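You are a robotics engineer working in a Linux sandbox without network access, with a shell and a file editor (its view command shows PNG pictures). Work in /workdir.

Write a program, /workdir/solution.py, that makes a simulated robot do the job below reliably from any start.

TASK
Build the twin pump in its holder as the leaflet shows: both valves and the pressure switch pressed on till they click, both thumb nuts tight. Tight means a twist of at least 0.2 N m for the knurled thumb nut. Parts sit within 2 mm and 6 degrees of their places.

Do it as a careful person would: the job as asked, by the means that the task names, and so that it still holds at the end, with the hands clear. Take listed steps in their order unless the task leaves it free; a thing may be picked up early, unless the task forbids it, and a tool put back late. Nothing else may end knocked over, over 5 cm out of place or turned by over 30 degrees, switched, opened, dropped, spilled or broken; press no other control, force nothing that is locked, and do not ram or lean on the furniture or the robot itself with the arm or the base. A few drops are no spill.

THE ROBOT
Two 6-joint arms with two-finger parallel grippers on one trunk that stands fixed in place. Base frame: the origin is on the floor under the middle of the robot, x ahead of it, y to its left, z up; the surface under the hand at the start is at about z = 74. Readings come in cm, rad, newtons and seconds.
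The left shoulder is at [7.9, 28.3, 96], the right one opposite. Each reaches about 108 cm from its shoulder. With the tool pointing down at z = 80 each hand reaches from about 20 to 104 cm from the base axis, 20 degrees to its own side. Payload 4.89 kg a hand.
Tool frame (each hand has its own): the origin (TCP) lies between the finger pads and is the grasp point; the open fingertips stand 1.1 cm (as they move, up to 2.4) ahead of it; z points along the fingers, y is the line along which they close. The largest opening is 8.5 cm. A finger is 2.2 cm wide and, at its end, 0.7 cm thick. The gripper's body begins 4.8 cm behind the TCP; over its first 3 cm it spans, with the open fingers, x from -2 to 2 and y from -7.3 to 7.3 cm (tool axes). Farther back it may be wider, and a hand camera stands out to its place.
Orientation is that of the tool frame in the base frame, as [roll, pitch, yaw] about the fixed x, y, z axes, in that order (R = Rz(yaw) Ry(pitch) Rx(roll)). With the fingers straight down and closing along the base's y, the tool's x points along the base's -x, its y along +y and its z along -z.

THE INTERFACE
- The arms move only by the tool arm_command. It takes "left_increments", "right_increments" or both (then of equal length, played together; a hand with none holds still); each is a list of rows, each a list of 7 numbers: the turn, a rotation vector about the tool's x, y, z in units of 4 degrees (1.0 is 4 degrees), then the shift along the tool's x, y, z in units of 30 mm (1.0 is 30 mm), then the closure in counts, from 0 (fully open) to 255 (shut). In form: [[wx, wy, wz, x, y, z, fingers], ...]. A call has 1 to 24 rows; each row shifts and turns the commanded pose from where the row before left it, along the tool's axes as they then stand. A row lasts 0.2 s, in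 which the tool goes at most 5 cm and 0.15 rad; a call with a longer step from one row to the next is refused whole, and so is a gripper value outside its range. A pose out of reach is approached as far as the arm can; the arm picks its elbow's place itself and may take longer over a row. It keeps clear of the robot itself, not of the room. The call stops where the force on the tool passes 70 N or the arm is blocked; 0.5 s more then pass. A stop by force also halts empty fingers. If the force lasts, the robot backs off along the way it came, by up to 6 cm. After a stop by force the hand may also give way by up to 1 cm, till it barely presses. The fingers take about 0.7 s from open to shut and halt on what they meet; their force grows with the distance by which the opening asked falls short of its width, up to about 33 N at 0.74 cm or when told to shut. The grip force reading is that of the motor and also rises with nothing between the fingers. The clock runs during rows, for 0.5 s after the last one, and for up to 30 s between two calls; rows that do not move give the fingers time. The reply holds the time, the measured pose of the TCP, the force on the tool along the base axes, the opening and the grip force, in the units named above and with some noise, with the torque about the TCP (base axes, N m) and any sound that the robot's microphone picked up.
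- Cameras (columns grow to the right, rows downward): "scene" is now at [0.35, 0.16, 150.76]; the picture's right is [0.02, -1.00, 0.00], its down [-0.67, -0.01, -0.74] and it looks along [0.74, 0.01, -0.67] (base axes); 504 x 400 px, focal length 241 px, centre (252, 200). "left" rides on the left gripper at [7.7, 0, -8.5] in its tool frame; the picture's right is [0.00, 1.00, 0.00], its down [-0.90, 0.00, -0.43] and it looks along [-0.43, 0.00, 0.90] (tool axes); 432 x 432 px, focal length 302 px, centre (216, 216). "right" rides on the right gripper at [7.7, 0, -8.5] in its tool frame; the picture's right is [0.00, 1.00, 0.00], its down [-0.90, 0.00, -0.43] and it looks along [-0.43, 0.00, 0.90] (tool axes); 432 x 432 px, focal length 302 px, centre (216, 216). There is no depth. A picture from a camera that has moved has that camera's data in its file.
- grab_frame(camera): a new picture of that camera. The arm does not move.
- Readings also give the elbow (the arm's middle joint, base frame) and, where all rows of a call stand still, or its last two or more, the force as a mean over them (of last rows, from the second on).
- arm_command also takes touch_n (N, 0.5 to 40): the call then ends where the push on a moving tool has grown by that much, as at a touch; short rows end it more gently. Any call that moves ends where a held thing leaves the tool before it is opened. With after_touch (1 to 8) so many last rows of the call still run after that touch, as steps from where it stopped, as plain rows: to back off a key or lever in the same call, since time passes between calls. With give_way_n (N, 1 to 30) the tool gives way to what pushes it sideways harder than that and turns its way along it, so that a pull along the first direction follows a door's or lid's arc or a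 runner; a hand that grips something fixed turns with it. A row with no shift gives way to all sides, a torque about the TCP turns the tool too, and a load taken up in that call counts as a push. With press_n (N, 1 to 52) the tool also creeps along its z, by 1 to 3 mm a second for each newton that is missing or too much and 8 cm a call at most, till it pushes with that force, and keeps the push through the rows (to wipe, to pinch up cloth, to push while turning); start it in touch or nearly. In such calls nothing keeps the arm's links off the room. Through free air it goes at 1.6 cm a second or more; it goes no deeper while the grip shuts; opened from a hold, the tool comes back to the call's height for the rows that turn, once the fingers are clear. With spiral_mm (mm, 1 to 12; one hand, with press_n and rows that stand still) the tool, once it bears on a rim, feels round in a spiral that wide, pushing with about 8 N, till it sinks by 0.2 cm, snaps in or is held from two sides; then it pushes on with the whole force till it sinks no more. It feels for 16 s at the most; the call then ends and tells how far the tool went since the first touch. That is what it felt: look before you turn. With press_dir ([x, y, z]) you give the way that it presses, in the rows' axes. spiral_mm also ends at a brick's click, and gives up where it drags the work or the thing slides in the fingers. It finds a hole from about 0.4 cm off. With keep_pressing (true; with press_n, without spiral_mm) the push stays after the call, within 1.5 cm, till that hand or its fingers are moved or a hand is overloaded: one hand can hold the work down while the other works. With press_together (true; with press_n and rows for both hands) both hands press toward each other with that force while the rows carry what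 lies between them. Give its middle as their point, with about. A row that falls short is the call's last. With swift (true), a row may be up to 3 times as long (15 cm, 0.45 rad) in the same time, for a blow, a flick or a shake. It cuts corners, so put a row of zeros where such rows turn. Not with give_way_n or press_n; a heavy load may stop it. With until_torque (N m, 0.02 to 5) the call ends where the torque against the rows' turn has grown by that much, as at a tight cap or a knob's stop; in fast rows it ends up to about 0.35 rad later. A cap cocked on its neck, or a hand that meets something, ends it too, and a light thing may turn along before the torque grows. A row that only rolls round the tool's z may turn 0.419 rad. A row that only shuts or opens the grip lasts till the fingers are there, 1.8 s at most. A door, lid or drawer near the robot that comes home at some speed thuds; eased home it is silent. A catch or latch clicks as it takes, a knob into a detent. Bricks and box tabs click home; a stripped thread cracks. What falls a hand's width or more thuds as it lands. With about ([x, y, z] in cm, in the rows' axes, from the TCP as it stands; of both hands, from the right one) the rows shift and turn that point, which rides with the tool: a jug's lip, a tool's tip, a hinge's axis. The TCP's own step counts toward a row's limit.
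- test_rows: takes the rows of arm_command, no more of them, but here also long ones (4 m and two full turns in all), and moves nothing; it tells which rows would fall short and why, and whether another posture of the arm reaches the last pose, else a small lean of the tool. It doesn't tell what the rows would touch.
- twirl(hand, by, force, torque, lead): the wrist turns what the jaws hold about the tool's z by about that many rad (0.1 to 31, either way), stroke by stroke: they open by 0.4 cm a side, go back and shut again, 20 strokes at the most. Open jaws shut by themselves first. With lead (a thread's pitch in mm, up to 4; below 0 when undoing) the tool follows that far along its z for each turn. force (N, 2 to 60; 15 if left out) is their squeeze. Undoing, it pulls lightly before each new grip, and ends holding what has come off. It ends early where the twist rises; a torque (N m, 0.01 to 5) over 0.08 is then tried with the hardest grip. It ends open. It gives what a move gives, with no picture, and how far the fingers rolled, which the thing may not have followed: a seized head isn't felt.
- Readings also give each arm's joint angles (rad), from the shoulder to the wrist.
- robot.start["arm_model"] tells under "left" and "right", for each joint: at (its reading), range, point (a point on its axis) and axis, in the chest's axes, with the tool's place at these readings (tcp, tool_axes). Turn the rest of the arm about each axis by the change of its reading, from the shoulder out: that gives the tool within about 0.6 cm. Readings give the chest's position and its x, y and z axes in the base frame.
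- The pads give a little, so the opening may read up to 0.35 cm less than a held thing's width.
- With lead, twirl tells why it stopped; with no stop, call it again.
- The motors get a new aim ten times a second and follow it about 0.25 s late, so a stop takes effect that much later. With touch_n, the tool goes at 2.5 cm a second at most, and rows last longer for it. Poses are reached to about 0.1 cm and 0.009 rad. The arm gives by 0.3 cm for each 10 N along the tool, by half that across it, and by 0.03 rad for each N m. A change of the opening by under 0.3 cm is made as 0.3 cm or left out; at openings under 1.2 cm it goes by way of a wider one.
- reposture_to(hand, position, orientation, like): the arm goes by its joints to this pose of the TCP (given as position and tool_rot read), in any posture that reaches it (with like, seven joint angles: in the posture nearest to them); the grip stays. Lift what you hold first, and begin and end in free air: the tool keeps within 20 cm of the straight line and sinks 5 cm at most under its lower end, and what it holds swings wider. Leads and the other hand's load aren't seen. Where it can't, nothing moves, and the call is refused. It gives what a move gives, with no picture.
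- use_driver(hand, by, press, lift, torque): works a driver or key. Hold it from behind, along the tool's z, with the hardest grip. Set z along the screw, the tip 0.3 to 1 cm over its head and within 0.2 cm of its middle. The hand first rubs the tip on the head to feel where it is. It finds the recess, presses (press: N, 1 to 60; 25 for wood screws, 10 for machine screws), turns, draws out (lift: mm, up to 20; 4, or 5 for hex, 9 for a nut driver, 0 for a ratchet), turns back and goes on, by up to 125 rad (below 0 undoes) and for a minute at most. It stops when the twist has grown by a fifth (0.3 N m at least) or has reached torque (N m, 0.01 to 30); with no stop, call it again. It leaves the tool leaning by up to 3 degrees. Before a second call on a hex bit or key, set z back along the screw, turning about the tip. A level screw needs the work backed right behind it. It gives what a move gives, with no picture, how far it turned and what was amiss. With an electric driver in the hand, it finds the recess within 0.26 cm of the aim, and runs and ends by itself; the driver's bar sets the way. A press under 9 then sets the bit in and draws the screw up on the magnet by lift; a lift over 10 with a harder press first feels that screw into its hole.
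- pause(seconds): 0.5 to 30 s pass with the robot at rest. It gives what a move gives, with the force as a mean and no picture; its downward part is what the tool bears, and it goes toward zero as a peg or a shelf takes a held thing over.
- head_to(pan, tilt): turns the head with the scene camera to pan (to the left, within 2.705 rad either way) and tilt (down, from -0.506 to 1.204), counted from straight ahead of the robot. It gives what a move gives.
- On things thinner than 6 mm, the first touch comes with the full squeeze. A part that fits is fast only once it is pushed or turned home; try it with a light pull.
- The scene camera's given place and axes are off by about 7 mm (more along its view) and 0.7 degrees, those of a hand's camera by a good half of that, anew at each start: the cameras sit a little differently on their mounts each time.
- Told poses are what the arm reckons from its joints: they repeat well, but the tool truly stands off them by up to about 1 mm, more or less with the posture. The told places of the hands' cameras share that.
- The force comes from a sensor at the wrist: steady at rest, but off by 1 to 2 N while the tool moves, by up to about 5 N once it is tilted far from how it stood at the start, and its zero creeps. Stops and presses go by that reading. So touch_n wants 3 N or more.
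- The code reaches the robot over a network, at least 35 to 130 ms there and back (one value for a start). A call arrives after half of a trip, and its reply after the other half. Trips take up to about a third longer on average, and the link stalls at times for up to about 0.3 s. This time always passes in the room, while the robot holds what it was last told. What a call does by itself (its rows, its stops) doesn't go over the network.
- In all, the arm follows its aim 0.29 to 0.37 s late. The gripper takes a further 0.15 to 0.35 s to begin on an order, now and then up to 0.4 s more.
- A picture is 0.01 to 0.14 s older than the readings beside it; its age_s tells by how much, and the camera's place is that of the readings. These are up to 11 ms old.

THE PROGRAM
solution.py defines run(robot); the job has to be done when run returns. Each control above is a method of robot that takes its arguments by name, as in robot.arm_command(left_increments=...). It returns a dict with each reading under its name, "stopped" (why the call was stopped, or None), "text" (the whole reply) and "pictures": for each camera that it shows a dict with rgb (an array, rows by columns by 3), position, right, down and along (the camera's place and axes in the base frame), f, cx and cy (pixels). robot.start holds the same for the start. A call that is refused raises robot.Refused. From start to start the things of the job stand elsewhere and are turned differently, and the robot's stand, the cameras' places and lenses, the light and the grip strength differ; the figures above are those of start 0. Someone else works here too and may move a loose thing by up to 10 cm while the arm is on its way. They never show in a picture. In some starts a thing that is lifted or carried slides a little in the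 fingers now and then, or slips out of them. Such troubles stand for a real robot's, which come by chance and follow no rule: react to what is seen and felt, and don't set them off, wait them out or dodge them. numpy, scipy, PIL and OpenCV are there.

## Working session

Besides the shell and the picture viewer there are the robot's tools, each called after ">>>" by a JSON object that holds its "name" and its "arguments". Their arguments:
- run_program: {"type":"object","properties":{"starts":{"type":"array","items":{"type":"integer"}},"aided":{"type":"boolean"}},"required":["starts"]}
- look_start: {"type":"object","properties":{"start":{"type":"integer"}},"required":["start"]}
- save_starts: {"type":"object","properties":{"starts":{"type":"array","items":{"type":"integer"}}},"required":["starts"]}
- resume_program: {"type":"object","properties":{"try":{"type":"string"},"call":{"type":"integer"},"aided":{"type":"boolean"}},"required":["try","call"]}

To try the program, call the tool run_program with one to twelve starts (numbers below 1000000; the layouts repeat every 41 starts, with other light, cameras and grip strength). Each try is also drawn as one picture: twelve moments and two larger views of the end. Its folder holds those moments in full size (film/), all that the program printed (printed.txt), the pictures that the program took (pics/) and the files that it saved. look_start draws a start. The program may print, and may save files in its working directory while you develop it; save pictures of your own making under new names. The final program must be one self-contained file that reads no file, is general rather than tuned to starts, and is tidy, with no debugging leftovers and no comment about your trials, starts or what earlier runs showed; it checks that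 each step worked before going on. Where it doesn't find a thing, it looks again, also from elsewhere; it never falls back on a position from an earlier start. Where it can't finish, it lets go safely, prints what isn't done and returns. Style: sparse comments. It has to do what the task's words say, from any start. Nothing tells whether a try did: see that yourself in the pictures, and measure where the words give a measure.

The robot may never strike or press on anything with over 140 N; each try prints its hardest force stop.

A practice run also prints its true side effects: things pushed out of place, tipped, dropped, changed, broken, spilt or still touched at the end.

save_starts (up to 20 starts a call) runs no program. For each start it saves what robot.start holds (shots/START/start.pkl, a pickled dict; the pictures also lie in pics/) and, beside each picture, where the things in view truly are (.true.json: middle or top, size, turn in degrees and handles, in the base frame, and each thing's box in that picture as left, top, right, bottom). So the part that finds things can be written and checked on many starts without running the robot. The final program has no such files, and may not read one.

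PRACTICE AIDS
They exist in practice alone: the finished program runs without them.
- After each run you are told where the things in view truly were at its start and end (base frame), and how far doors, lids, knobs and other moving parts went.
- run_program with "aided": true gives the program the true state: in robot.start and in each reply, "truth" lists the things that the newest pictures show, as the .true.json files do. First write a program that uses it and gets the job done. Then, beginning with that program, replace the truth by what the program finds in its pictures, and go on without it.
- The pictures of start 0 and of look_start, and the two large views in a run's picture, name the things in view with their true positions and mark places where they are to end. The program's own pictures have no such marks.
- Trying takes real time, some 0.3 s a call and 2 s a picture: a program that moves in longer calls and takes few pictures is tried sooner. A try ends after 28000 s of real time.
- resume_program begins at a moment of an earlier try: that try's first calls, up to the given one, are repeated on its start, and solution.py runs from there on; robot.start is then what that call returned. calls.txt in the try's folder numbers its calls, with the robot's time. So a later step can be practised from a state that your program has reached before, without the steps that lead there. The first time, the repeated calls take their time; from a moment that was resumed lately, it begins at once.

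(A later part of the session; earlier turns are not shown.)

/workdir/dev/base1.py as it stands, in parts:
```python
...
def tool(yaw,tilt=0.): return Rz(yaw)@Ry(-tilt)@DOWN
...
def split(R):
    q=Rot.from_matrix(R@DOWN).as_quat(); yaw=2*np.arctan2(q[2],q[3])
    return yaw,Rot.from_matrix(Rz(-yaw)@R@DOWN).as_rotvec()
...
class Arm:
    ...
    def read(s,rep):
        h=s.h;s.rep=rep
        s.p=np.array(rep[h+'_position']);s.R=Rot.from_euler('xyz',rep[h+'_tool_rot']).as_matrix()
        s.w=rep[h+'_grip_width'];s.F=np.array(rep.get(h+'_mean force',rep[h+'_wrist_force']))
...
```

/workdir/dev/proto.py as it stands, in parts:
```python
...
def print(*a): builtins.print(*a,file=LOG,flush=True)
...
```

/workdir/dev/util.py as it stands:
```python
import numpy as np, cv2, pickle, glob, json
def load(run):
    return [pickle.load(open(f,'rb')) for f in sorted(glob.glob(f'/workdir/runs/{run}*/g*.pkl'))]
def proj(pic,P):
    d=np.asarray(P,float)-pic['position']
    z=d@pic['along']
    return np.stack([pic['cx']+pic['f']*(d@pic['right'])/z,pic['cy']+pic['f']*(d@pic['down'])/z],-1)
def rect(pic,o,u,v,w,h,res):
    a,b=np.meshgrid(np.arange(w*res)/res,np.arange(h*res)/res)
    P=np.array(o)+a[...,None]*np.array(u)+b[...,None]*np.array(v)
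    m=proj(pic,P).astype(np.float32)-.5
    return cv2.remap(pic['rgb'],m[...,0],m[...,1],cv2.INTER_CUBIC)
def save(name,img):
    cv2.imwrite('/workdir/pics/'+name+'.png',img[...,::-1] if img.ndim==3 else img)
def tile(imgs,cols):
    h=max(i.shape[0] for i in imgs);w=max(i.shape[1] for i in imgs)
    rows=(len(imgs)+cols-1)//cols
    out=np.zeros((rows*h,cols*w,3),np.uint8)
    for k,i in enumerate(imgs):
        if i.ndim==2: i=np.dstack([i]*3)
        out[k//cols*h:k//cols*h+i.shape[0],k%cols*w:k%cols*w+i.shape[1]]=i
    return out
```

View /workdir/pics/t.png

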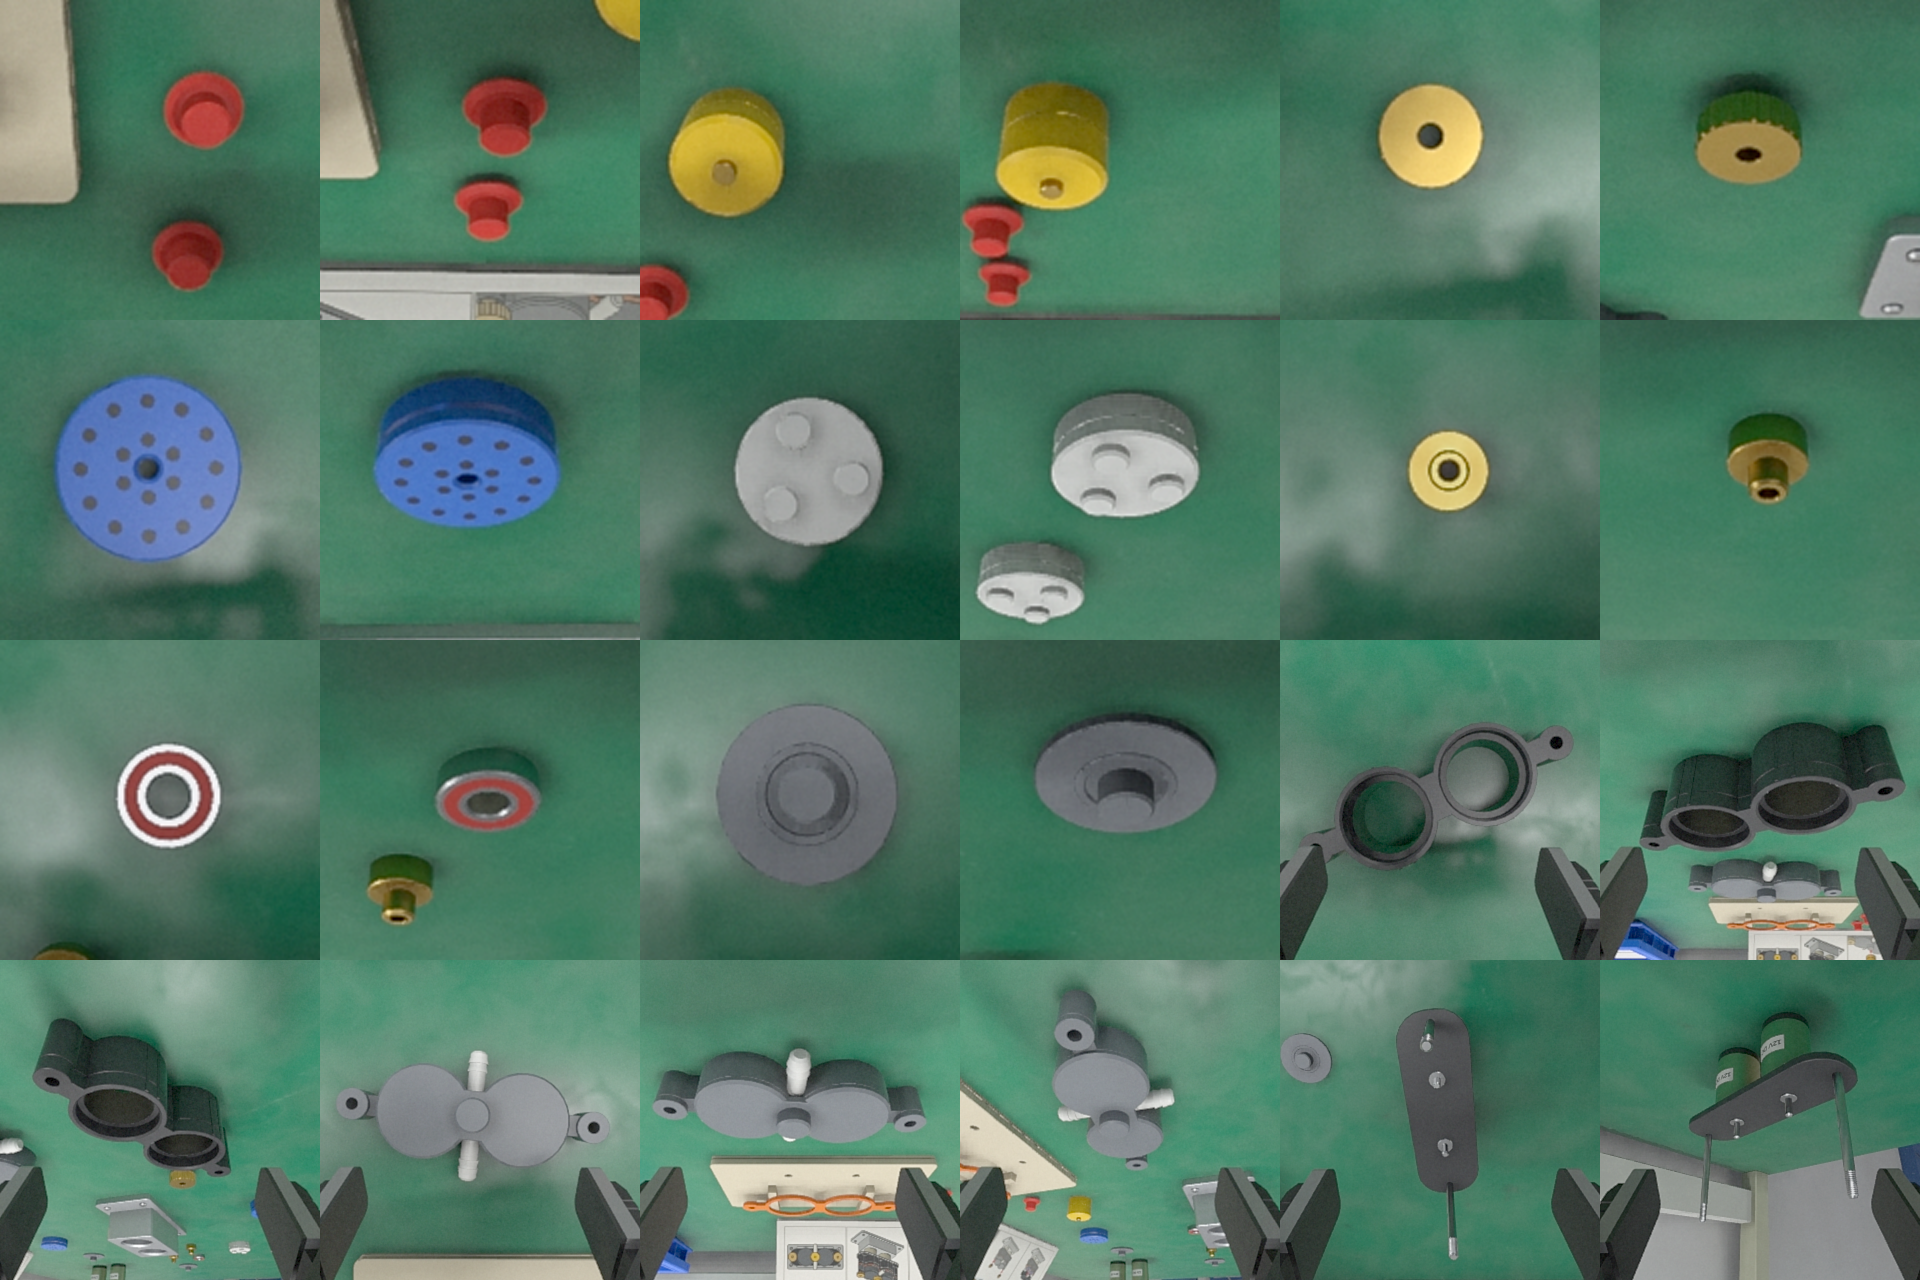

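```bash
mkdir -p /workdir/src && cd /workdir/src && cat > s1_geometry.py <<'E'
"""Builds the twin pump in its holder. Lengths are in cm, angles in rad, poses are 4x4 matrices."""
from dataclasses import dataclass
from functools import cached_property, lru_cache
from itertools import product

import cv2
import numpy as np
from numpy import pi, radians
from numpy.linalg import inv, norm
from scipy.ndimage import gaussian_filter1d
from scipy.spatial.transform import Rotation

TABLE = 74.0
X, Y, Z = np.eye(3)


# ---------------------------------------------------------------- geometry

def shift(x=0.0, y=0.0, z=0.0):
    pose = np.eye(4)
    pose[:3, 3] = x, y, z
    return pose


def turn(vector):
    pose = np.eye(4)
    pose[:3, :3] = cv2.Rodrigues(np.asarray(vector, float))[0]
    return pose


def turned(pose, vector, about):
    return shift(*about) @ turn(vector) @ shift(*-np.asarray(about)) @ pose


def rotation_of(pose):
    return Rotation.from_matrix(pose[:3, :3]).as_rotvec()


def apply(pose, points):
    return np.asarray(points, float) @ pose[:3, :3].T + pose[:3, 3]


def unit(v):
    return v / np.maximum(norm(v, axis=-1, keepdims=True), 1e-9)


def wrap(angle, period=2 * pi):
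    return (angle + period / 2) % period - period / 2


def swing(a, b):
    """The shortest rotation vector that takes direction a to direction b."""
    axis = np.cross(a, b)
    angle = np.arctan2(norm(axis), np.dot(a, b))
    return angle * (unit(axis) if norm(axis) > 1e-9 else X)


def yaw_of(pose):
    return np.arctan2(pose[1, 0], pose[0, 0])


def tilt_of(pose):
    return np.arccos(np.clip(pose[2, 2], -1, 1))


def levelled(pose, z=None):
    return shift(*pose[:2, 3], pose[2, 3] if z is None else z) @ turn(yaw_of(pose) * Z)


@dataclass
class Slab:
    """An upright prism whose plan is a rectangle (half sides hx, hy) grown by r."""
    r: float
    z0: float
    z1: float
    x: float = 0.0
    y: float = 0.0
    hx: float = 0.0
    hy: float = 0.0

    def plan_distance(self, p):
        a, b = abs(p[..., 0] - self.x) - self.hx, abs(p[..., 1] - self.y) - self.hy
        return corner_distance(a, b) - self.r

    def distance(self, p):
        return corner_distance(self.plan_distance(p), np.maximum(self.z0 - p[..., 2], p[..., 2] - self.z1))

    def outline(self, z):
        """Evenly spaced points round the slab at height z, and their outward normals."""
        quarter = np.linspace(0, pi / 2, 25)
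        angle = np.concatenate([quarter + k * pi / 2 for k in range(4)] + [[0]])
        signs = np.vstack([np.repeat([[1, 1], [-1, 1], [-1, -1], [1, -1]], 25, 0), [1, 1]])
        normal = np.stack([np.cos(angle), np.sin(angle)], 1)
        path = signs * [self.hx, self.hy] + self.r * normal + [self.x, self.y]
        run = np.append(0, np.cumsum(norm(np.diff(path, axis=0), axis=1)))
        count = int(15 * np.sqrt(run[-1]))
        at = (np.arange(count) + 0.5) * run[-1] / count
        x, y, nx, ny = (np.interp(at, run, column) for column in np.hstack([path, normal]).T)
        return np.stack([x, y, 0 * x + z], 1), np.stack([nx, ny, 0 * x], 1)


def corner_distance(a, b):
    return np.sqrt(np.maximum(a, 0) ** 2 + np.maximum(b, 0) ** 2) + np.minimum(np.maximum(a, b), 0)


def twice(r, z0, z1, x=0.0, y=0.0, **half):
    return [Slab(r, z0, z1, s * x, s * y, **half) for s in (1, -1)]


class Shape:
    """Solid slabs less hollow ones. Marks are flat slabs whose outlines show on a face."""

    def __init__(self, solids, holes=(), marks=()):
        self.solids, self.holes, self.marks = solids, holes, marks
        self.top = max(s.z1 for s in solids)
        self.radius = max(np.hypot(abs(s.x) + s.hx, abs(s.y) + s.hy) + s.r for s in solids)
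        self.middle = Z * (self.top + min(s.z0 for s in solids)) / 2
        self.reach = np.hypot(self.radius, self.top - self.middle[2])

    def distance(self, p):
        d = np.min([s.distance(p) for s in self.solids], 0)
        for hole in self.holes:
            d = np.maximum(d, -np.maximum(hole.plan_distance(p), np.maximum(hole.z0 - p[..., 2], p[..., 2] - hole.z1) - 0.1))
        return d

    def hides(self, points, eye):
        ray = eye - points
        far = np.minimum(norm(ray, axis=1), norm(points - self.middle, axis=1) + self.reach)
        steps = 0.1 + far[:, None, None] * np.linspace(0, 1, 40)[:, None] ** 1.5
        return (self.distance(points[:, None] + steps * unit(ray)[:, None]) < -0.02).any(1)

    @cached_property
    def rims(self):
        """Rows of point, tangent and facing (1 up, -1 down) along the level edges."""
        rows = []
        for slabs, outward in ((self.solids, 1), (self.holes, -1), (self.marks, 0)):
            for slab, up in product(slabs, (1, -1)):
                p, n = slab.outline(slab.z1 if up > 0 else slab.z0)
                side, face = 0.05 * outward * n, 0.03 * up * Z
                keep = (self.distance(p - side + face) > 0) & (self.distance(p - side - face) < 0)
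                if outward:
                    keep &= self.distance(p + side - face) > 0
                rows.append(np.column_stack([p, np.cross(Z, n), np.full(len(p), up)])[keep])
        return np.vstack(rows)

    def edges(self, eye, whole):
        """Points and tangents of the edges seen from eye: the upper rims, or with whole all of them."""
        rows = [self.rims[(self.rims[:, 6] > 0) | whole, :6]]
        for s in self.solids if whole else ():
            if s.hx == s.hy == 0 and s.z1 - s.z0 > 0.3 and s.plan_distance(eye) > 1:
                dx, dy = eye[0] - s.x, eye[1] - s.y
                angles = np.arctan2(dy, dx) + np.array([1, -1]) * np.arccos(s.r / np.hypot(dx, dy))
                heights = np.linspace(s.z0 + 0.1, s.z1 - 0.1, int(7 * np.sqrt(s.z1 - s.z0)))
                rows.append([[s.x + s.r * np.cos(a), s.y + s.r * np.sin(a), z, *Z] for a in angles for z in heights])
        rows = np.vstack(rows)
        rows = rows[~self.hides(rows[:, :3], eye)]
        return rows[:, :3], rows[:, 3:]

    def surface(self, step):
        """Points on the outside, about step apart."""
        found = []
        for s in self.solids:
            w, d = s.hx + s.r, s.hy + s.r
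            spans = (s.x - w, s.x + w), (s.y - d, s.y + d), (s.z0, s.z1)
            grid = np.meshgrid(*(np.linspace(a, b, int(np.ceil((b - a) / step)) + 1) for a, b in spans))
            p = np.stack(grid, -1).reshape(-1, 3)
            core = np.clip(p, [s.x - s.hx, s.y - s.hy, s.z0], [s.x + s.hx, s.y + s.hy, s.z1])
            p = core + unit(p - core) * np.minimum(norm(p - core, axis=1, keepdims=True), s.r)
            found.append(p[abs(self.distance(p)) < 0.01])
        return np.vstack(found)

    @cached_property
    def skin(self):
        return self.surface(np.clip(self.radius / 6, 0.2, 1.1))
E
cat > s2_parts.py <<'E'


# ---------------------------------------------------------------- the parts

SHAFT, STUD = 2.8, 6.78


@dataclass(eq=False)
class Kind:
    """A part. Its frame has the origin under its middle, z up and x along its length."""
    name: str
    count: int
    tones: tuple
    shape: Shape
    face: float         # height of the face that shows most from above
    width: float = 0.0  # of the place where it is gripped
    tips: float = 0.0   # height of the fingertips there

    @property
    def round(self):
        return self.shape.radius < 3


HOLDER = Kind('holder', 1, ('white', 'grey'), Shape(
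    [Slab(0.4, 0, 0.78, hx=7.965, hy=3.17), Slab(0.4, 0.78, 4.236, hx=5.12, hy=2.566)],
    twice(2.135, 0.9, 4.236, SHAFT)), 4.2)
BOARD = Kind('seal board', 1, ('white',), Shape(
    [Slab(0.4, 0, 1.0, hx=9.1, hy=4.8)]), 1.0)
MOTOR = Kind('motor unit', 1, ('black',), Shape(
    [Slab(2.58, 5.9, 6.4, hx=5.15), *twice(1.85, 0, 5.9, SHAFT), *twice(0.6, 6.4, 6.55, SHAFT),
     *twice(0.25, 6.55, 7.9, SHAFT), *twice(0.3, 6.4, 13.9, STUD)]), 6.4, 5.2, 5.3)
HUB = Kind('drive hub', 2, ('yellow',), Shape(
    [Slab(0.98, 0, 0.9), Slab(0.5, 0.9, 1.7)], [Slab(0.26, 0, 1.7)]), 0.9, 2.0, 0.2)
BEARING = Kind('bearing', 2, ('red', 'white'), Shape(
    [Slab(1.27, 0, 0.8)], [Slab(0.53, 0, 0.8)], [Slab(0.74, 0, 0.8), Slab(1.07, 0, 0.8)]), 0.8, 2.56, 0.15)
WOBBLE = Kind('wobble plate', 2, ('white',), Shape(
    [Slab(1.79, 0, 1.25)], [Slab(1.35, 0, 0.6)]), 1.25, 3.55, 0.3)
HOUSING = Kind('drive housing', 1, ('black',), Shape(
    [*twice(2.69, 0, 3.6, SHAFT), *twice(0.9, 0, 3.6, STUD), Slab(0, 0, 3.6, hx=6.3, hy=0.6),
     Slab(0, 0, 3.6, hx=1.0, hy=1.5)],
    [*twice(2.35, 2.8, 3.6, SHAFT), *twice(1.95, 0, 2.7, SHAFT), *twice(0.33, 0, 3.6, STUD)]), 3.6, 4.1, 1.8)
DIAPHRAGM = Kind('diaphragm', 2, ('grey',), Shape(
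    [Slab(2.28, 0, 0.4), Slab(0.67, 0.4, 1.2)]), 0.4, 1.35, 0.55)
PLATE = Kind('valve plate', 2, ('blue',), Shape(
    [Slab(2.28, 0, 1.4)], [Slab(0.35, 0, 1.4)]), 1.4, 4.55, 0.65)
VALVE = Kind('umbrella valve', 2, ('red',), Shape(
    [Slab(1.02, 0.4, 0.5), Slab(0.25, 0, 0.4), Slab(0.61, 0.5, 1.46)]), 0.8, 1.18, 0.75)
GASKET = Kind('gasket', 1, ('orange',), Shape(
    [*twice(2.69, 0, 0.4, SHAFT), *twice(0.88, 0, 0.4, STUD), Slab(0, 0, 0.4, hx=6.3, hy=0.4),
     Slab(0, 0, 0.4, hx=1.0, hy=1.0)],
    [*twice(2.35, 0, 0.4, SHAFT), *twice(0.34, 0, 0.4, STUD)]), 0.4, 1.4, -0.15)
HEAD = Kind('pump head', 1, ('grey',), Shape(
    [*twice(2.7, 0, 2.07, SHAFT), *twice(0.89, 0, 2.2, STUD), Slab(0.95, 0, 3.1), Slab(0, 0, 0.8, hx=6.3, hy=0.6),
     Slab(0, 0, 2.07, hx=1.0, hy=1.2), Slab(0.1, 0.8, 1.4, hx=0.3, hy=3.7)],
    twice(0.33, 0, 2.2, STUD)), 2.1, 1.92, 2.35)
NUT = Kind('thumb nut', 2, ('yellow',), Shape(
    [Slab(1.27, 0.4, 1.42), Slab(0.7, 0, 0.4)], [Slab(0.31, 0, 1.42)]), 1.4, 2.56, 0.45)
SWITCH = Kind('pressure switch', 1, ('yellow',), Shape(
    [Slab(1.41, 0, 2.08), Slab(0.31, 2.08, 2.5)], [Slab(1.0, 0, 0.8)]), 2.1, 2.8, 0.8)

KINDS = HOLDER, MOTOR, HOUSING, HEAD, GASKET, PLATE, DIAPHRAGM, WOBBLE, SWITCH, NUT, BEARING, HUB, VALVE


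@dataclass(eq=False)
class Thing:
    kind: Kind
    pose: np.ndarray
    score: float = 1.0

    @property
    def middle(self):
        return apply(self.pose, self.kind.shape.middle)


def tip_lead(opening):
    """How far the fingertips stand ahead of the TCP."""
    return float(np.interp(opening, [0, 0.9, 1.8, 3.1, 4.5, 5.8, 7.2, 8.5], [2.39, 2.43, 2.43, 2.34, 2.17, 1.93, 1.58, 1.08]))


@lru_cache(maxsize=None)
def hand_shape(opening):
    """Pads, finger links, palm, wrist and camera in the tool frame."""
    tip, gap = tip_lead(opening), opening / 2

    def links(hx, y0, y1, z0, z1):
        y1 = min(y1, 7.3)
        return twice(0, z0, z1, y=(y0 + y1) / 2, hx=hx, hy=(y1 - y0) / 2)

    return Shape([*links(1.1, gap, gap + 0.75, tip - 3.8, tip), *links(0.9, gap, gap + 1.4, tip - 4.0, tip - 2.0),
                  *links(1.9, gap, gap + 3.0, tip - 6.0, tip - 4.0), *links(2.0, gap / 2, gap + 4.6, -6.4, tip - 5.8),
                  *links(2.0, 0, gap + 6.2, -9.0, -6.4), Slab(3.9, -14.0, -7.8), Slab(4.5, -20.0, -14.0),
                  Slab(0.5, -13.0, -7.8, x=8.0, hx=1.8, hy=1.8)])
E
cat > s3_vision.py <<'E'


# ---------------------------------------------------------------- pictures

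class View:
    """A hand camera's picture, with the poses of the camera and of the tool."""

    def __init__(self, picture, tool, opening, mount):
        self.rgb, self.f = np.asarray(picture['rgb'], np.uint8), picture['f']
        self.centre = np.array([picture['cx'], picture['cy']]) - 0.5
        self.told = np.eye(4)
        self.told[:3] = np.column_stack([picture[key] for key in ('right', 'down', 'along', 'position')])
        self.tool, self.hand, self.mount = tool, hand_shape(round(opening, 1)), mount

    @property
    def pose(self):
        return self.told @ self.mount

    @property
    def eye(self):
        return self.pose[:3, 3]

    def project(self, points):
        p = apply(inv(self.pose), points)
        return self.centre + self.f * p[..., :2] / np.maximum(p[..., 2:], 0.3)

    @cached_property
    def clear(self):
        """1 where the hand is not in the picture."""
        mask = np.pad(np.ones(np.subtract(self.rgb.shape[:2], 6), np.uint8), 3)
        for s in self.hand.solids[:10]:
            corners = list(product((s.x - s.hx, s.x + s.hx), (s.y - s.hy, s.y + s.hy), (s.z0, s.z1)))
            cv2.fillConvexPoly(mask, cv2.convexHull(self.project(apply(self.tool, corners)).astype(np.int32)), 0)
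        return cv2.erode(mask, np.ones((5, 5), np.uint8))

    @cached_property
    def tones(self):
        """Masks of the colours that the parts have. Brightness counts against the green mat's."""
        hue, sat, val = cv2.split(cv2.cvtColor(cv2.GaussianBlur(self.rgb.astype(np.float32), (0, 0), 0.8), cv2.COLOR_RGB2HSV))
        mat = (hue > 115) & (hue < 178) & (sat > 0.16)
        level = val / (np.median(val[mat & (self.clear > 0)]) if (mat & (self.clear > 0)).any() else 100)
        plain = ~mat & (sat < 0.36)
        return {'red': ((hue < 11) | (hue > 335)) & (sat > 0.36),
                'orange': (hue >= 11) & (hue < 31) & (sat > 0.5),
                'yellow': (hue >= 31) & (hue < 115) & (sat > np.where(hue < 70, 0.42, 0.6)),
                'blue': (hue > 200) & (hue < 250) & (sat > 0.4),
                'white': plain & (level > 1.05),
                'grey': plain & (level > 0.5) & (level < 1.6),
                'black': plain & (level < 0.95) | (level < 0.3)}

    def tone(self, names):
        return np.any([self.tones[name] for name in names], 0).astype(np.uint8)

    @cached_property
    def slopes(self):
        smooth = cv2.GaussianBlur(self.rgb.astype(np.float32), (0, 0), 0.6)
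        gx, gy = cv2.Sobel(smooth, -1, 1, 0, scale=1 / 8), cv2.Sobel(smooth, -1, 0, 1, scale=1 / 8)
        xx, yy, xy = (gx * gx).sum(2), (gy * gy).sum(2), (gx * gy).sum(2)
        scale = cv2.dilate(xx + yy, np.ones((3, 3))) + 6 * np.median(xx + yy) + 4
        return np.dstack([xx - yy, 2 * xy]) / scale[..., None]

    def edge_pixels(self, points, tangents):
        at = self.project(points)
        along = unit(self.project(points + 0.01 * tangents) - at)
        return at, along[:, ::-1] * [1, -1]

    def edge_match(self, at, normal):
        """Near 1 where the picture has an edge across normal."""
        field, (nx, ny) = sample(self.slopes, at), normal.T
        return field[..., 0] * (nx * nx - ny * ny) + field[..., 1] * 2 * nx * ny

    def edge_offsets(self, at, normal, span):
        """Pixels along each normal to the best edge within span, and how clear that edge is."""
        steps = np.arange(-span - 2, span + 2.01, 0.25)
        line = at[:, None] + steps[:, None] * normal[:, None]
        aside = normal[:, None, ::-1] * [1, -1]
        profile = sum(sample(self.rgb, line + k * aside, cv2.INTER_CUBIC).astype(np.float32) for k in (-1, 0, 1))
        slope = norm(gaussian_filter1d(profile, 2, axis=1, order=1), axis=2)
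        peak = (slope >= np.roll(slope, 1, 1)) & (slope > np.roll(slope, -1, 1)) & (abs(steps) <= span)
        clarity = np.maximum(self.edge_match(line.swapaxes(0, 1), normal).T, 0) * peak
        best = (clarity * np.sqrt(slope) * np.exp(-(steps / span) ** 2)).argmax(1).clip(1, len(steps) - 2)
        rows = np.arange(len(at))
        a, b, c = (slope[rows, best + k] for k in (-1, 0, 1))
        return steps[best] + np.clip((a - c) / (a - 2 * b + c - 1e-6), -1, 1) / 8, clarity[rows, best]


def sample(image, at, how=cv2.INTER_LINEAR):
    grid = np.ascontiguousarray(at.reshape(len(at), -1, 2), np.float32)
    return cv2.remap(image, grid, None, how).reshape(at.shape[:-1] + image.shape[2:])


class Sighting:
    """The edges of a shape that one view shows, given the other things that may be in the way."""

    def __init__(self, view, shape, pose, whole=False, others=(), held=False):
        self.view, self.held = view, held
        self.blocks = [(view.hand, view.tool)] if held else [(t.kind.shape, t.pose) for t in others]
        points, tangents = shape.edges(apply(inv(pose), view.eye), whole)
        seen = self.shows(apply(pose, points))
        self.points, self.tangents, self.share = points[seen], tangents[seen], seen.sum() / max(len(seen), 1)

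    def shows(self, points):
        if not len(points):
            return np.zeros(0, bool)
        frame = np.ones_like(self.view.clear) if self.held else self.view.clear
        seen = sample(frame, self.view.project(points), cv2.INTER_NEAREST) > 0
        for shape, pose in self.blocks:
            local, eye = apply(inv(pose), points), apply(inv(pose), self.view.eye)
            if (norm(np.cross(unit(local - eye), shape.middle - eye), axis=1) < shape.reach)[seen].any():
                seen &= ~shape.hides(local, eye)
        return seen

    def pixels(self, pose):
        return self.view.edge_pixels(apply(pose, self.points), self.tangents @ pose[:3, :3].T)

    def equations(self, pose, span):
        """Weighted rows that tie each edge's offset to a shift and a turn about the base origin."""
        at, normal = self.pixels(pose)
        offset, clarity = self.view.edge_offsets(at, normal, span)
        camera, points = self.view.pose, apply(pose, self.points)
        depth = (points - camera[:3, 3]) @ camera[:3, 2]
        slope = np.column_stack([self.view.f * normal, -((at - self.view.centre) * normal).sum(1)])
        slope = slope @ camera[:3, :3].T / depth[:, None]
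        return slope, points, offset, clarity * (clarity > 0.25)


def robust_step(rows, offsets, weights, stiffness, drift, scale):
    """Least squares that discounts outliers, with springs that pull each unknown's drift back."""
    step = np.zeros(rows.shape[1])
    for softness in (4, 2, 1, 1):
        w = weights / (1 + ((offsets - rows @ step) / (scale * softness)) ** 2)
        step = np.linalg.solve(rows.T * w @ rows + np.diag(stiffness), rows.T @ (w * offsets) - stiffness * drift)
    return step


def sightings(kind, pose, views, **how):
    near = [v for v in views if (abs(v.project(apply(pose, kind.shape.middle)) - v.centre) < 1.1 * v.centre).all()]
    found = [Sighting(view, kind.shape, pose, **how) for view in near]
    return [s for s in found if s.share > 0.3 and len(s.points) > 8]


def slide(pose, seen, span, yaws=(0.0,)):
    """The level shift within span, and the turn, at which the edges match best."""
    ticks = np.linspace(-span, span, 21)
    moves = np.array([(x, y, 0) for x in ticks for y in ticks])
    tried = []
    for yaw in yaws:
        start, total = turned(pose, yaw * Z, pose[:3, 3]), 0
        for s in seen:
            at, normal = s.pixels(start)
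            middle = apply(start, s.points.mean(0))
            steps = s.view.project(middle + moves) - s.view.project(middle)
            total = total + s.view.edge_match(at + steps[:, None], normal).sum(1)
        tried.append((total.max(), shift(*moves[total.argmax()]) @ start))
    return max(tried, key=lambda entry: entry[0])[1]


FLAT = 1, 1, 1e-4, 1e-5, 1e-5, 0.2
LOOSE = 1, 1, 1, 0.5, 0.5, 0.5


def refine(pose, seen, play=FLAT, spans=(4, 3, 2, 1.5, 1.5)):
    """Moves a pose until its edges lie on those of the pictures. play: how free each shift and turn is."""
    drift = np.zeros(6)
    for span in spans:
        slope, points, offsets, weights = (np.concatenate(c) for c in zip(*(s.equations(pose, span) for s in seen)))
        pivot = points.mean(0)
        rows = np.hstack([slope, np.cross(points - pivot, slope)])
        step = robust_step(rows, offsets, weights, 1 / np.square(play), drift, max(0.35, span / 5))
        pose, drift = shift(*step[:3]) @ turned(pose, step[3:], pivot), drift + step
    return pose


def edge_score(pose, seen):
    found = [s.view.edge_offsets(*s.pixels(pose), 1.5) for s in seen]
    offsets, clarity = (np.concatenate(c) for c in zip(*found))
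    return np.mean(np.minimum(clarity / 0.5, 1) * np.exp(-(offsets / 1.2) ** 2))


def tone_score(kind, pose, seen):
    hits = []
    for s in seen:
        skin = kind.shape.skin[::1 + len(kind.shape.skin) // 150]
        points = apply(pose, skin[~kind.shape.hides(skin, apply(inv(pose), s.view.eye))])
        tone = cv2.dilate(s.view.tone(kind.tones), np.ones((3, 3), np.uint8))
        hits.append(sample(tone, s.view.project(points))[s.shows(points)])
    return np.concatenate([*hits, [0]]).mean()


def calibrate(mount, views, holder):
    """Corrects a camera's mount in place from several views of the holder, and returns the holder's pose."""
    seen = sightings(HOLDER, holder, views)
    drift, play = np.zeros(9), np.array([0.5] * 3 + [0.01] * 3 + [1, 1, 0.1])
    for span in (12, 10, 8, 6, 4, 3, 2, 1.5, 1.5):
        stack = []
        for s in seen:
            slope, points, offsets, weights = s.equations(holder, span)
            axes = s.view.pose[:3, :3]
            rows = [-slope @ axes, -np.cross(points - s.view.eye, slope) @ axes,
                    slope[:, :2], np.cross(points - holder[:3, 3], slope)[:, 2:]]
            stack.append((np.hstack(rows), offsets, weights))
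        step = robust_step(*(np.concatenate(c) for c in zip(*stack)), 1 / play ** 2, drift, max(0.35, span / 5))
        mount[:] = mount @ shift(*step[:3]) @ turn(step[3:6])
        holder, drift = shift(*step[6:8]) @ holder @ turn(step[8] * Z), drift + step
    return holder, edge_score(holder, seen)


def blobs(kind, views, centre, span, foot, most):
    """Upright poses, best first, at which the views show a patch of the kind's colour and plan."""
    cell = 0.25
    grid = np.mgrid[-span[0]:span[0]:cell, -span[1]:span[1]:cell, 0:1][..., 0].transpose(1, 2, 0)
    grid = grid + [*centre[:2], foot + kind.face]
    votes = looks = 0
    for view in views:
        at = view.project(grid)
        votes = votes + sample((view.tone(kind.tones[:1] if kind.round else kind.tones) * view.clear).astype(np.float32), at)
        looks = looks + sample(view.clear.astype(np.float32), at)
    mosaic = votes / np.maximum(looks, 1)
    half = int((kind.shape.radius + 1) / cell)
    patch = np.mgrid[-half:half + 1, -half:half + 1, 0:1][..., 0].transpose(1, 2, 0) * cell
    yaws = [0.0] if kind.round else np.arange(0, pi, radians(5))
    replies = []
    for yaw in yaws:
        local = apply(turn(-yaw * Z), patch)
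        gap = np.min([s.plan_distance(local) for s in kind.shape.solids if s.z1 > kind.face - 0.5], 0)
        inside, ring = gap < 0, (gap > 0.3) & (gap < 1)
        for hole in kind.shape.holes:
            inside &= (hole.plan_distance(local) > 0) | (hole.z0 > 0) | (hole.z1 < 0.7 * kind.face)
        replies.append(cv2.filter2D(mosaic, -1, (inside / inside.sum() - 0.8 * ring / ring.sum()).astype(np.float32)))
    best, which = np.max(replies, 0), np.argmax(replies, 0)
    poses = []
    while len(poses) < most and best.max() > 0.12:
        at = np.unravel_index(best.argmax(), best.shape)
        poses.append(shift(*grid[at][:2], foot) @ turn(yaws[which[at]] * Z))
        best[norm(grid - grid[at], axis=2) < min(1.6 * kind.shape.radius, 2.5)] = 0
    return poses


def standing(kind, pose, views, others=(), span=0.8):
    """Fits the kind, upright, near a pose."""
    seen = sorted(sightings(kind, pose, views, others=others), key=lambda s: norm(s.view.eye - pose[:3, 3]) / s.share)[:4]
    if not seen:
        return Thing(kind, pose, 0.0)
    pose = refine(slide(pose, seen, span, [0.0] if kind.round else radians(np.arange(-6, 7, 1.5))), seen, spans=(2.5, 1.5))
    return Thing(kind, pose, edge_score(pose, seen) * min(1, tone_score(kind, pose, seen) / 0.6))
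E
cat > ../dev/lib.py <<'E'
import glob,pickle,time,sys
for _f in sorted(glob.glob('/workdir/src/s[0-9]*.py')): exec(compile(open(_f).read(),_f,'exec'))
from util import save,tile
np.set_printoptions(precision=3,suppress=True,linewidth=170)
NAMES={'motor':MOTOR,'drive hub':HUB,'bearing':BEARING,'wobble':WOBBLE,'housing':HOUSING,'diaphragm':DIAPHRAGM,'valve plate':PLATE,'umbrella':VALVE,'gasket':GASKET,'pump head':HEAD,'nut':NUT,'switch':SWITCH,'board':BOARD}
def kind_of(n):
    return next((k for s,k in NAMES.items() if s in n),None)
def oldviews(run,mounts=None):
    mounts=mounts or {'left':np.eye(4),'right':np.eye(4)};V=[]
    for f in sorted(glob.glob(f'/workdir/runs/{run}/g*.pkl')):
        d=pickle.load(open(f,'rb'));T=np.eye(4);T[:3,:3]=d['R'];T[:3,3]=d['p']
        v=View(d['pic'],T,d['w'],mounts[d['cam']]);v.tag=d['tag'];v.cam=d['cam'];v.truth=d['truth'];V.append(v)
    return V,mounts
def truths(V):
    out={}
    for v in V:
        for t in v.truth or []: out[(t['name'],round(t['centre'][0]),round(t['centre'][1]))]=t
    return list(out.values())
def draw(v,items=(),z=2,crop=None,at=None,gam=.7,mask=False):
    im=cv2.resize(v.rgb,None,fx=z,fy=z,interpolation=cv2.INTER_CUBIC);im=(255*(im/255.)**gam).astype(np.uint8)
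    if mask:
        c,_=cv2.findContours(cv2.resize(v.clear,None,fx=z,fy=z),cv2.RETR_LIST,cv2.CHAIN_APPROX_NONE);cv2.drawContours(im,c,-1,(255,255,0),1)
    U=None
    for P in items:
        U=(v.project(P)+.5)*z
        for u in U.astype(int):
            if 0<=u[0]<im.shape[1]-1 and 0<=u[1]<im.shape[0]-1: im[u[1]:u[1]+1+(z>2),u[0]:u[0]+1+(z>2)]=(255,0,255)
    if crop:
        c=((v.project(at)+.5)*z if at is not None else (U.min(0)+U.max(0))/2).astype(int);x0=np.clip(c[0]-crop//2,0,im.shape[1]-crop);y0=np.clip(c[1]-crop//2,0,im.shape[0]-crop);im=im[y0:y0+crop,x0:x0+crop]
    return np.ascontiguousarray(im)
def label(im,s):
    cv2.putText(im,s,(3,14),0,.45,(255,255,255),1);return im
E
cd ../dev && cat > t1.py <<'E'
from lib import *
import pickle
M={}
for s in [3,5,6,15,18,19,23,27]:
    V,m=oldviews(f'018_start{s}');S=[v for v in V if v.tag=='survey'];t=time.time()
    c=[standing(HOLDER,p,S) for p in blobs(HOLDER,S,[75,0],(45,64),TABLE,3)]
    h=max(c,key=lambda t:t.score);print(s,[round(x.score,2) for x in c],h.pose[:2,3],round(time.time()-t,1))
    for cam in m:
        H=[v for v in V if v.tag=='holder' and v.cam==cam]
        p,sc=calibrate(m[cam],H,h.pose)
        e=[]
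        for v in H:
            q=refine(p,sightings(HOLDER,p,[v]),(1,1,1,1e-5,1e-5,1));e.append([*(q-p)[:3,3],np.degrees(yaw_of(q)-yaw_of(p))])
        print('  ',cam,p[:2,3],round(np.degrees(yaw_of(p)),2),round(sc,2),m[cam][:3,3],np.degrees(rotation_of(m[cam])),'max dev',abs(np.array(e)).max(0))
    M[s]=m
pickle.dump(M,open('mounts018.pkl','wb'))
V14,_=oldviews('014_start0')
for v in V14: 
    c=np.load(f'cal_{v.cam[0]}0.npy');v.mount[:]=shift(*c[:3])@turn(c[3:6])
save('t',tile([draw(S[3],mask=True,z=1,gam=.5)]+[draw(v,mask=True,z=1,gam=.5) for v in V14 if v.tag in('motor_pre','hub_pre','umbrella_over')][:5],3))
E
python t1.py
```

```text
3 [np.float64(0.1), np.float64(0.2), np.float64(0.11)] [66.333 63.124] 0.7Traceback (most recent call last):
  File "/workdir/dev/t1.py", line 10, in <module>
    p,sc=calibrate(m[cam],H,h.pose)
         ~~~~~~~~~^^^^^^^^^^^^^^^^^
  File "/workdir/src/s3_vision.py", line 202, in calibrate
    step = robust_step(*(np.concatenate(c) for c in zip(*stack)), 1 / play ** 2, drift, max(0.35, span / 5))
TypeError: robust_step() missing 3 required positional arguments: 'stiffness', 'drift', and 'scale'
```

View /workdir/pics/t.png

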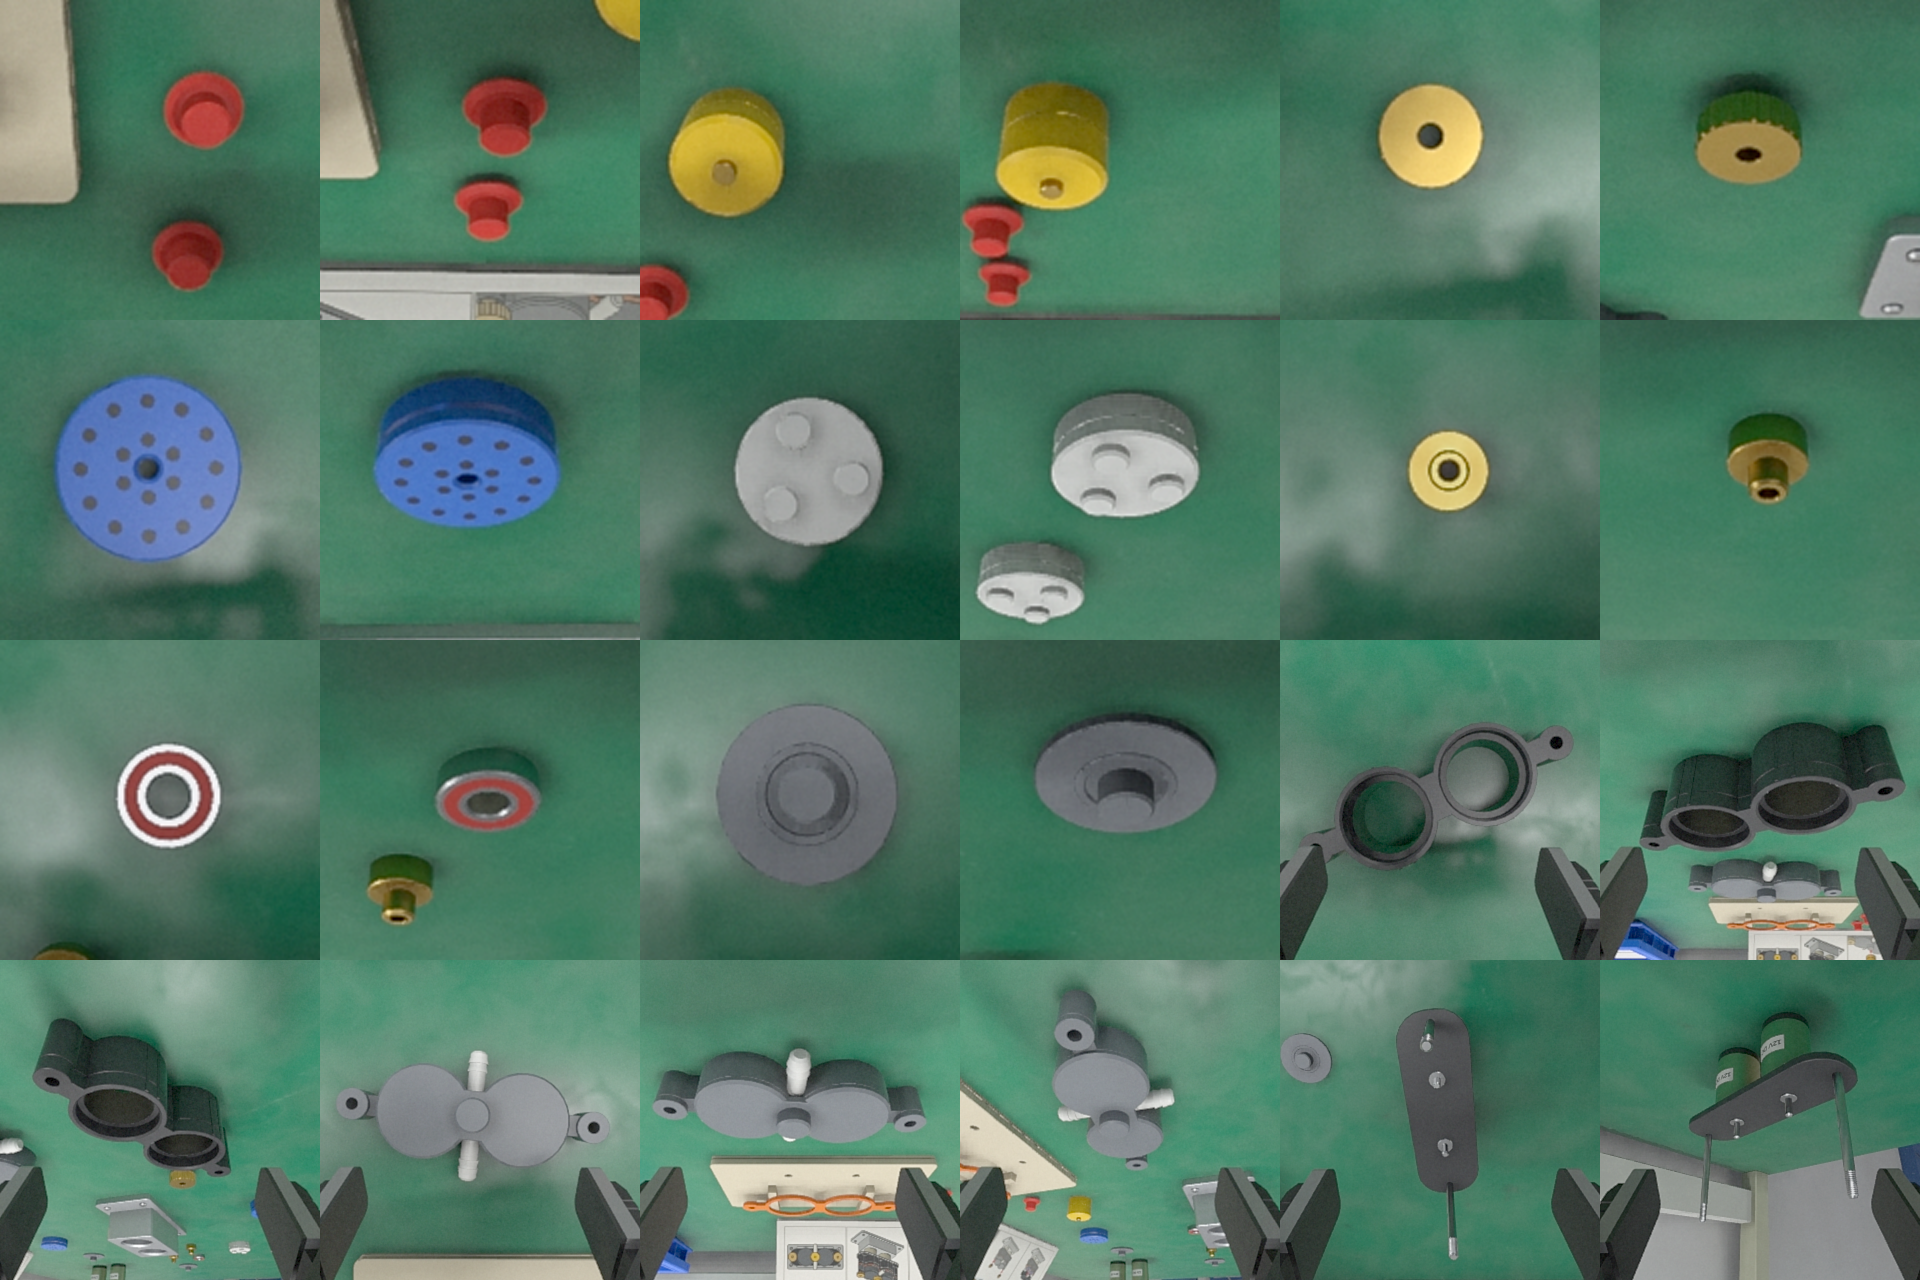

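```bash
cd /workdir/dev && cat > t2.py <<'E'
from lib import *
COL={'red':(255,0,0),'orange':(255,128,0),'yellow':(255,255,0),'blue':(0,0,255)}
def tonepic(v):
    im=np.zeros_like(v.rgb);im[:]=(0,70,0);T=v.tones
    im[T['black']]=(0,0,0);im[T['white']]=255;im[T['grey']]=(128,128,128);im[T['grey']&T['black']]=(110,0,130);im[T['grey']&T['white']]=(0,220,220)
    for k,c in COL.items(): im[T[k]]=c
    return im
if __name__=='__main__':
    out=[]
    for s,idx in [(3,(5,17)),(6,(4,16)),(18,(7,17)),(27,(3,19))]:
        V,m=oldviews(f'018_start{s}')
        for i in idx: out+=[draw(V[i],z=1,mask=True)[:330],tonepic(V[i])[:330]]
    save('t',tile(out,4))
E
python t2.py
```

```text
(no output)
```

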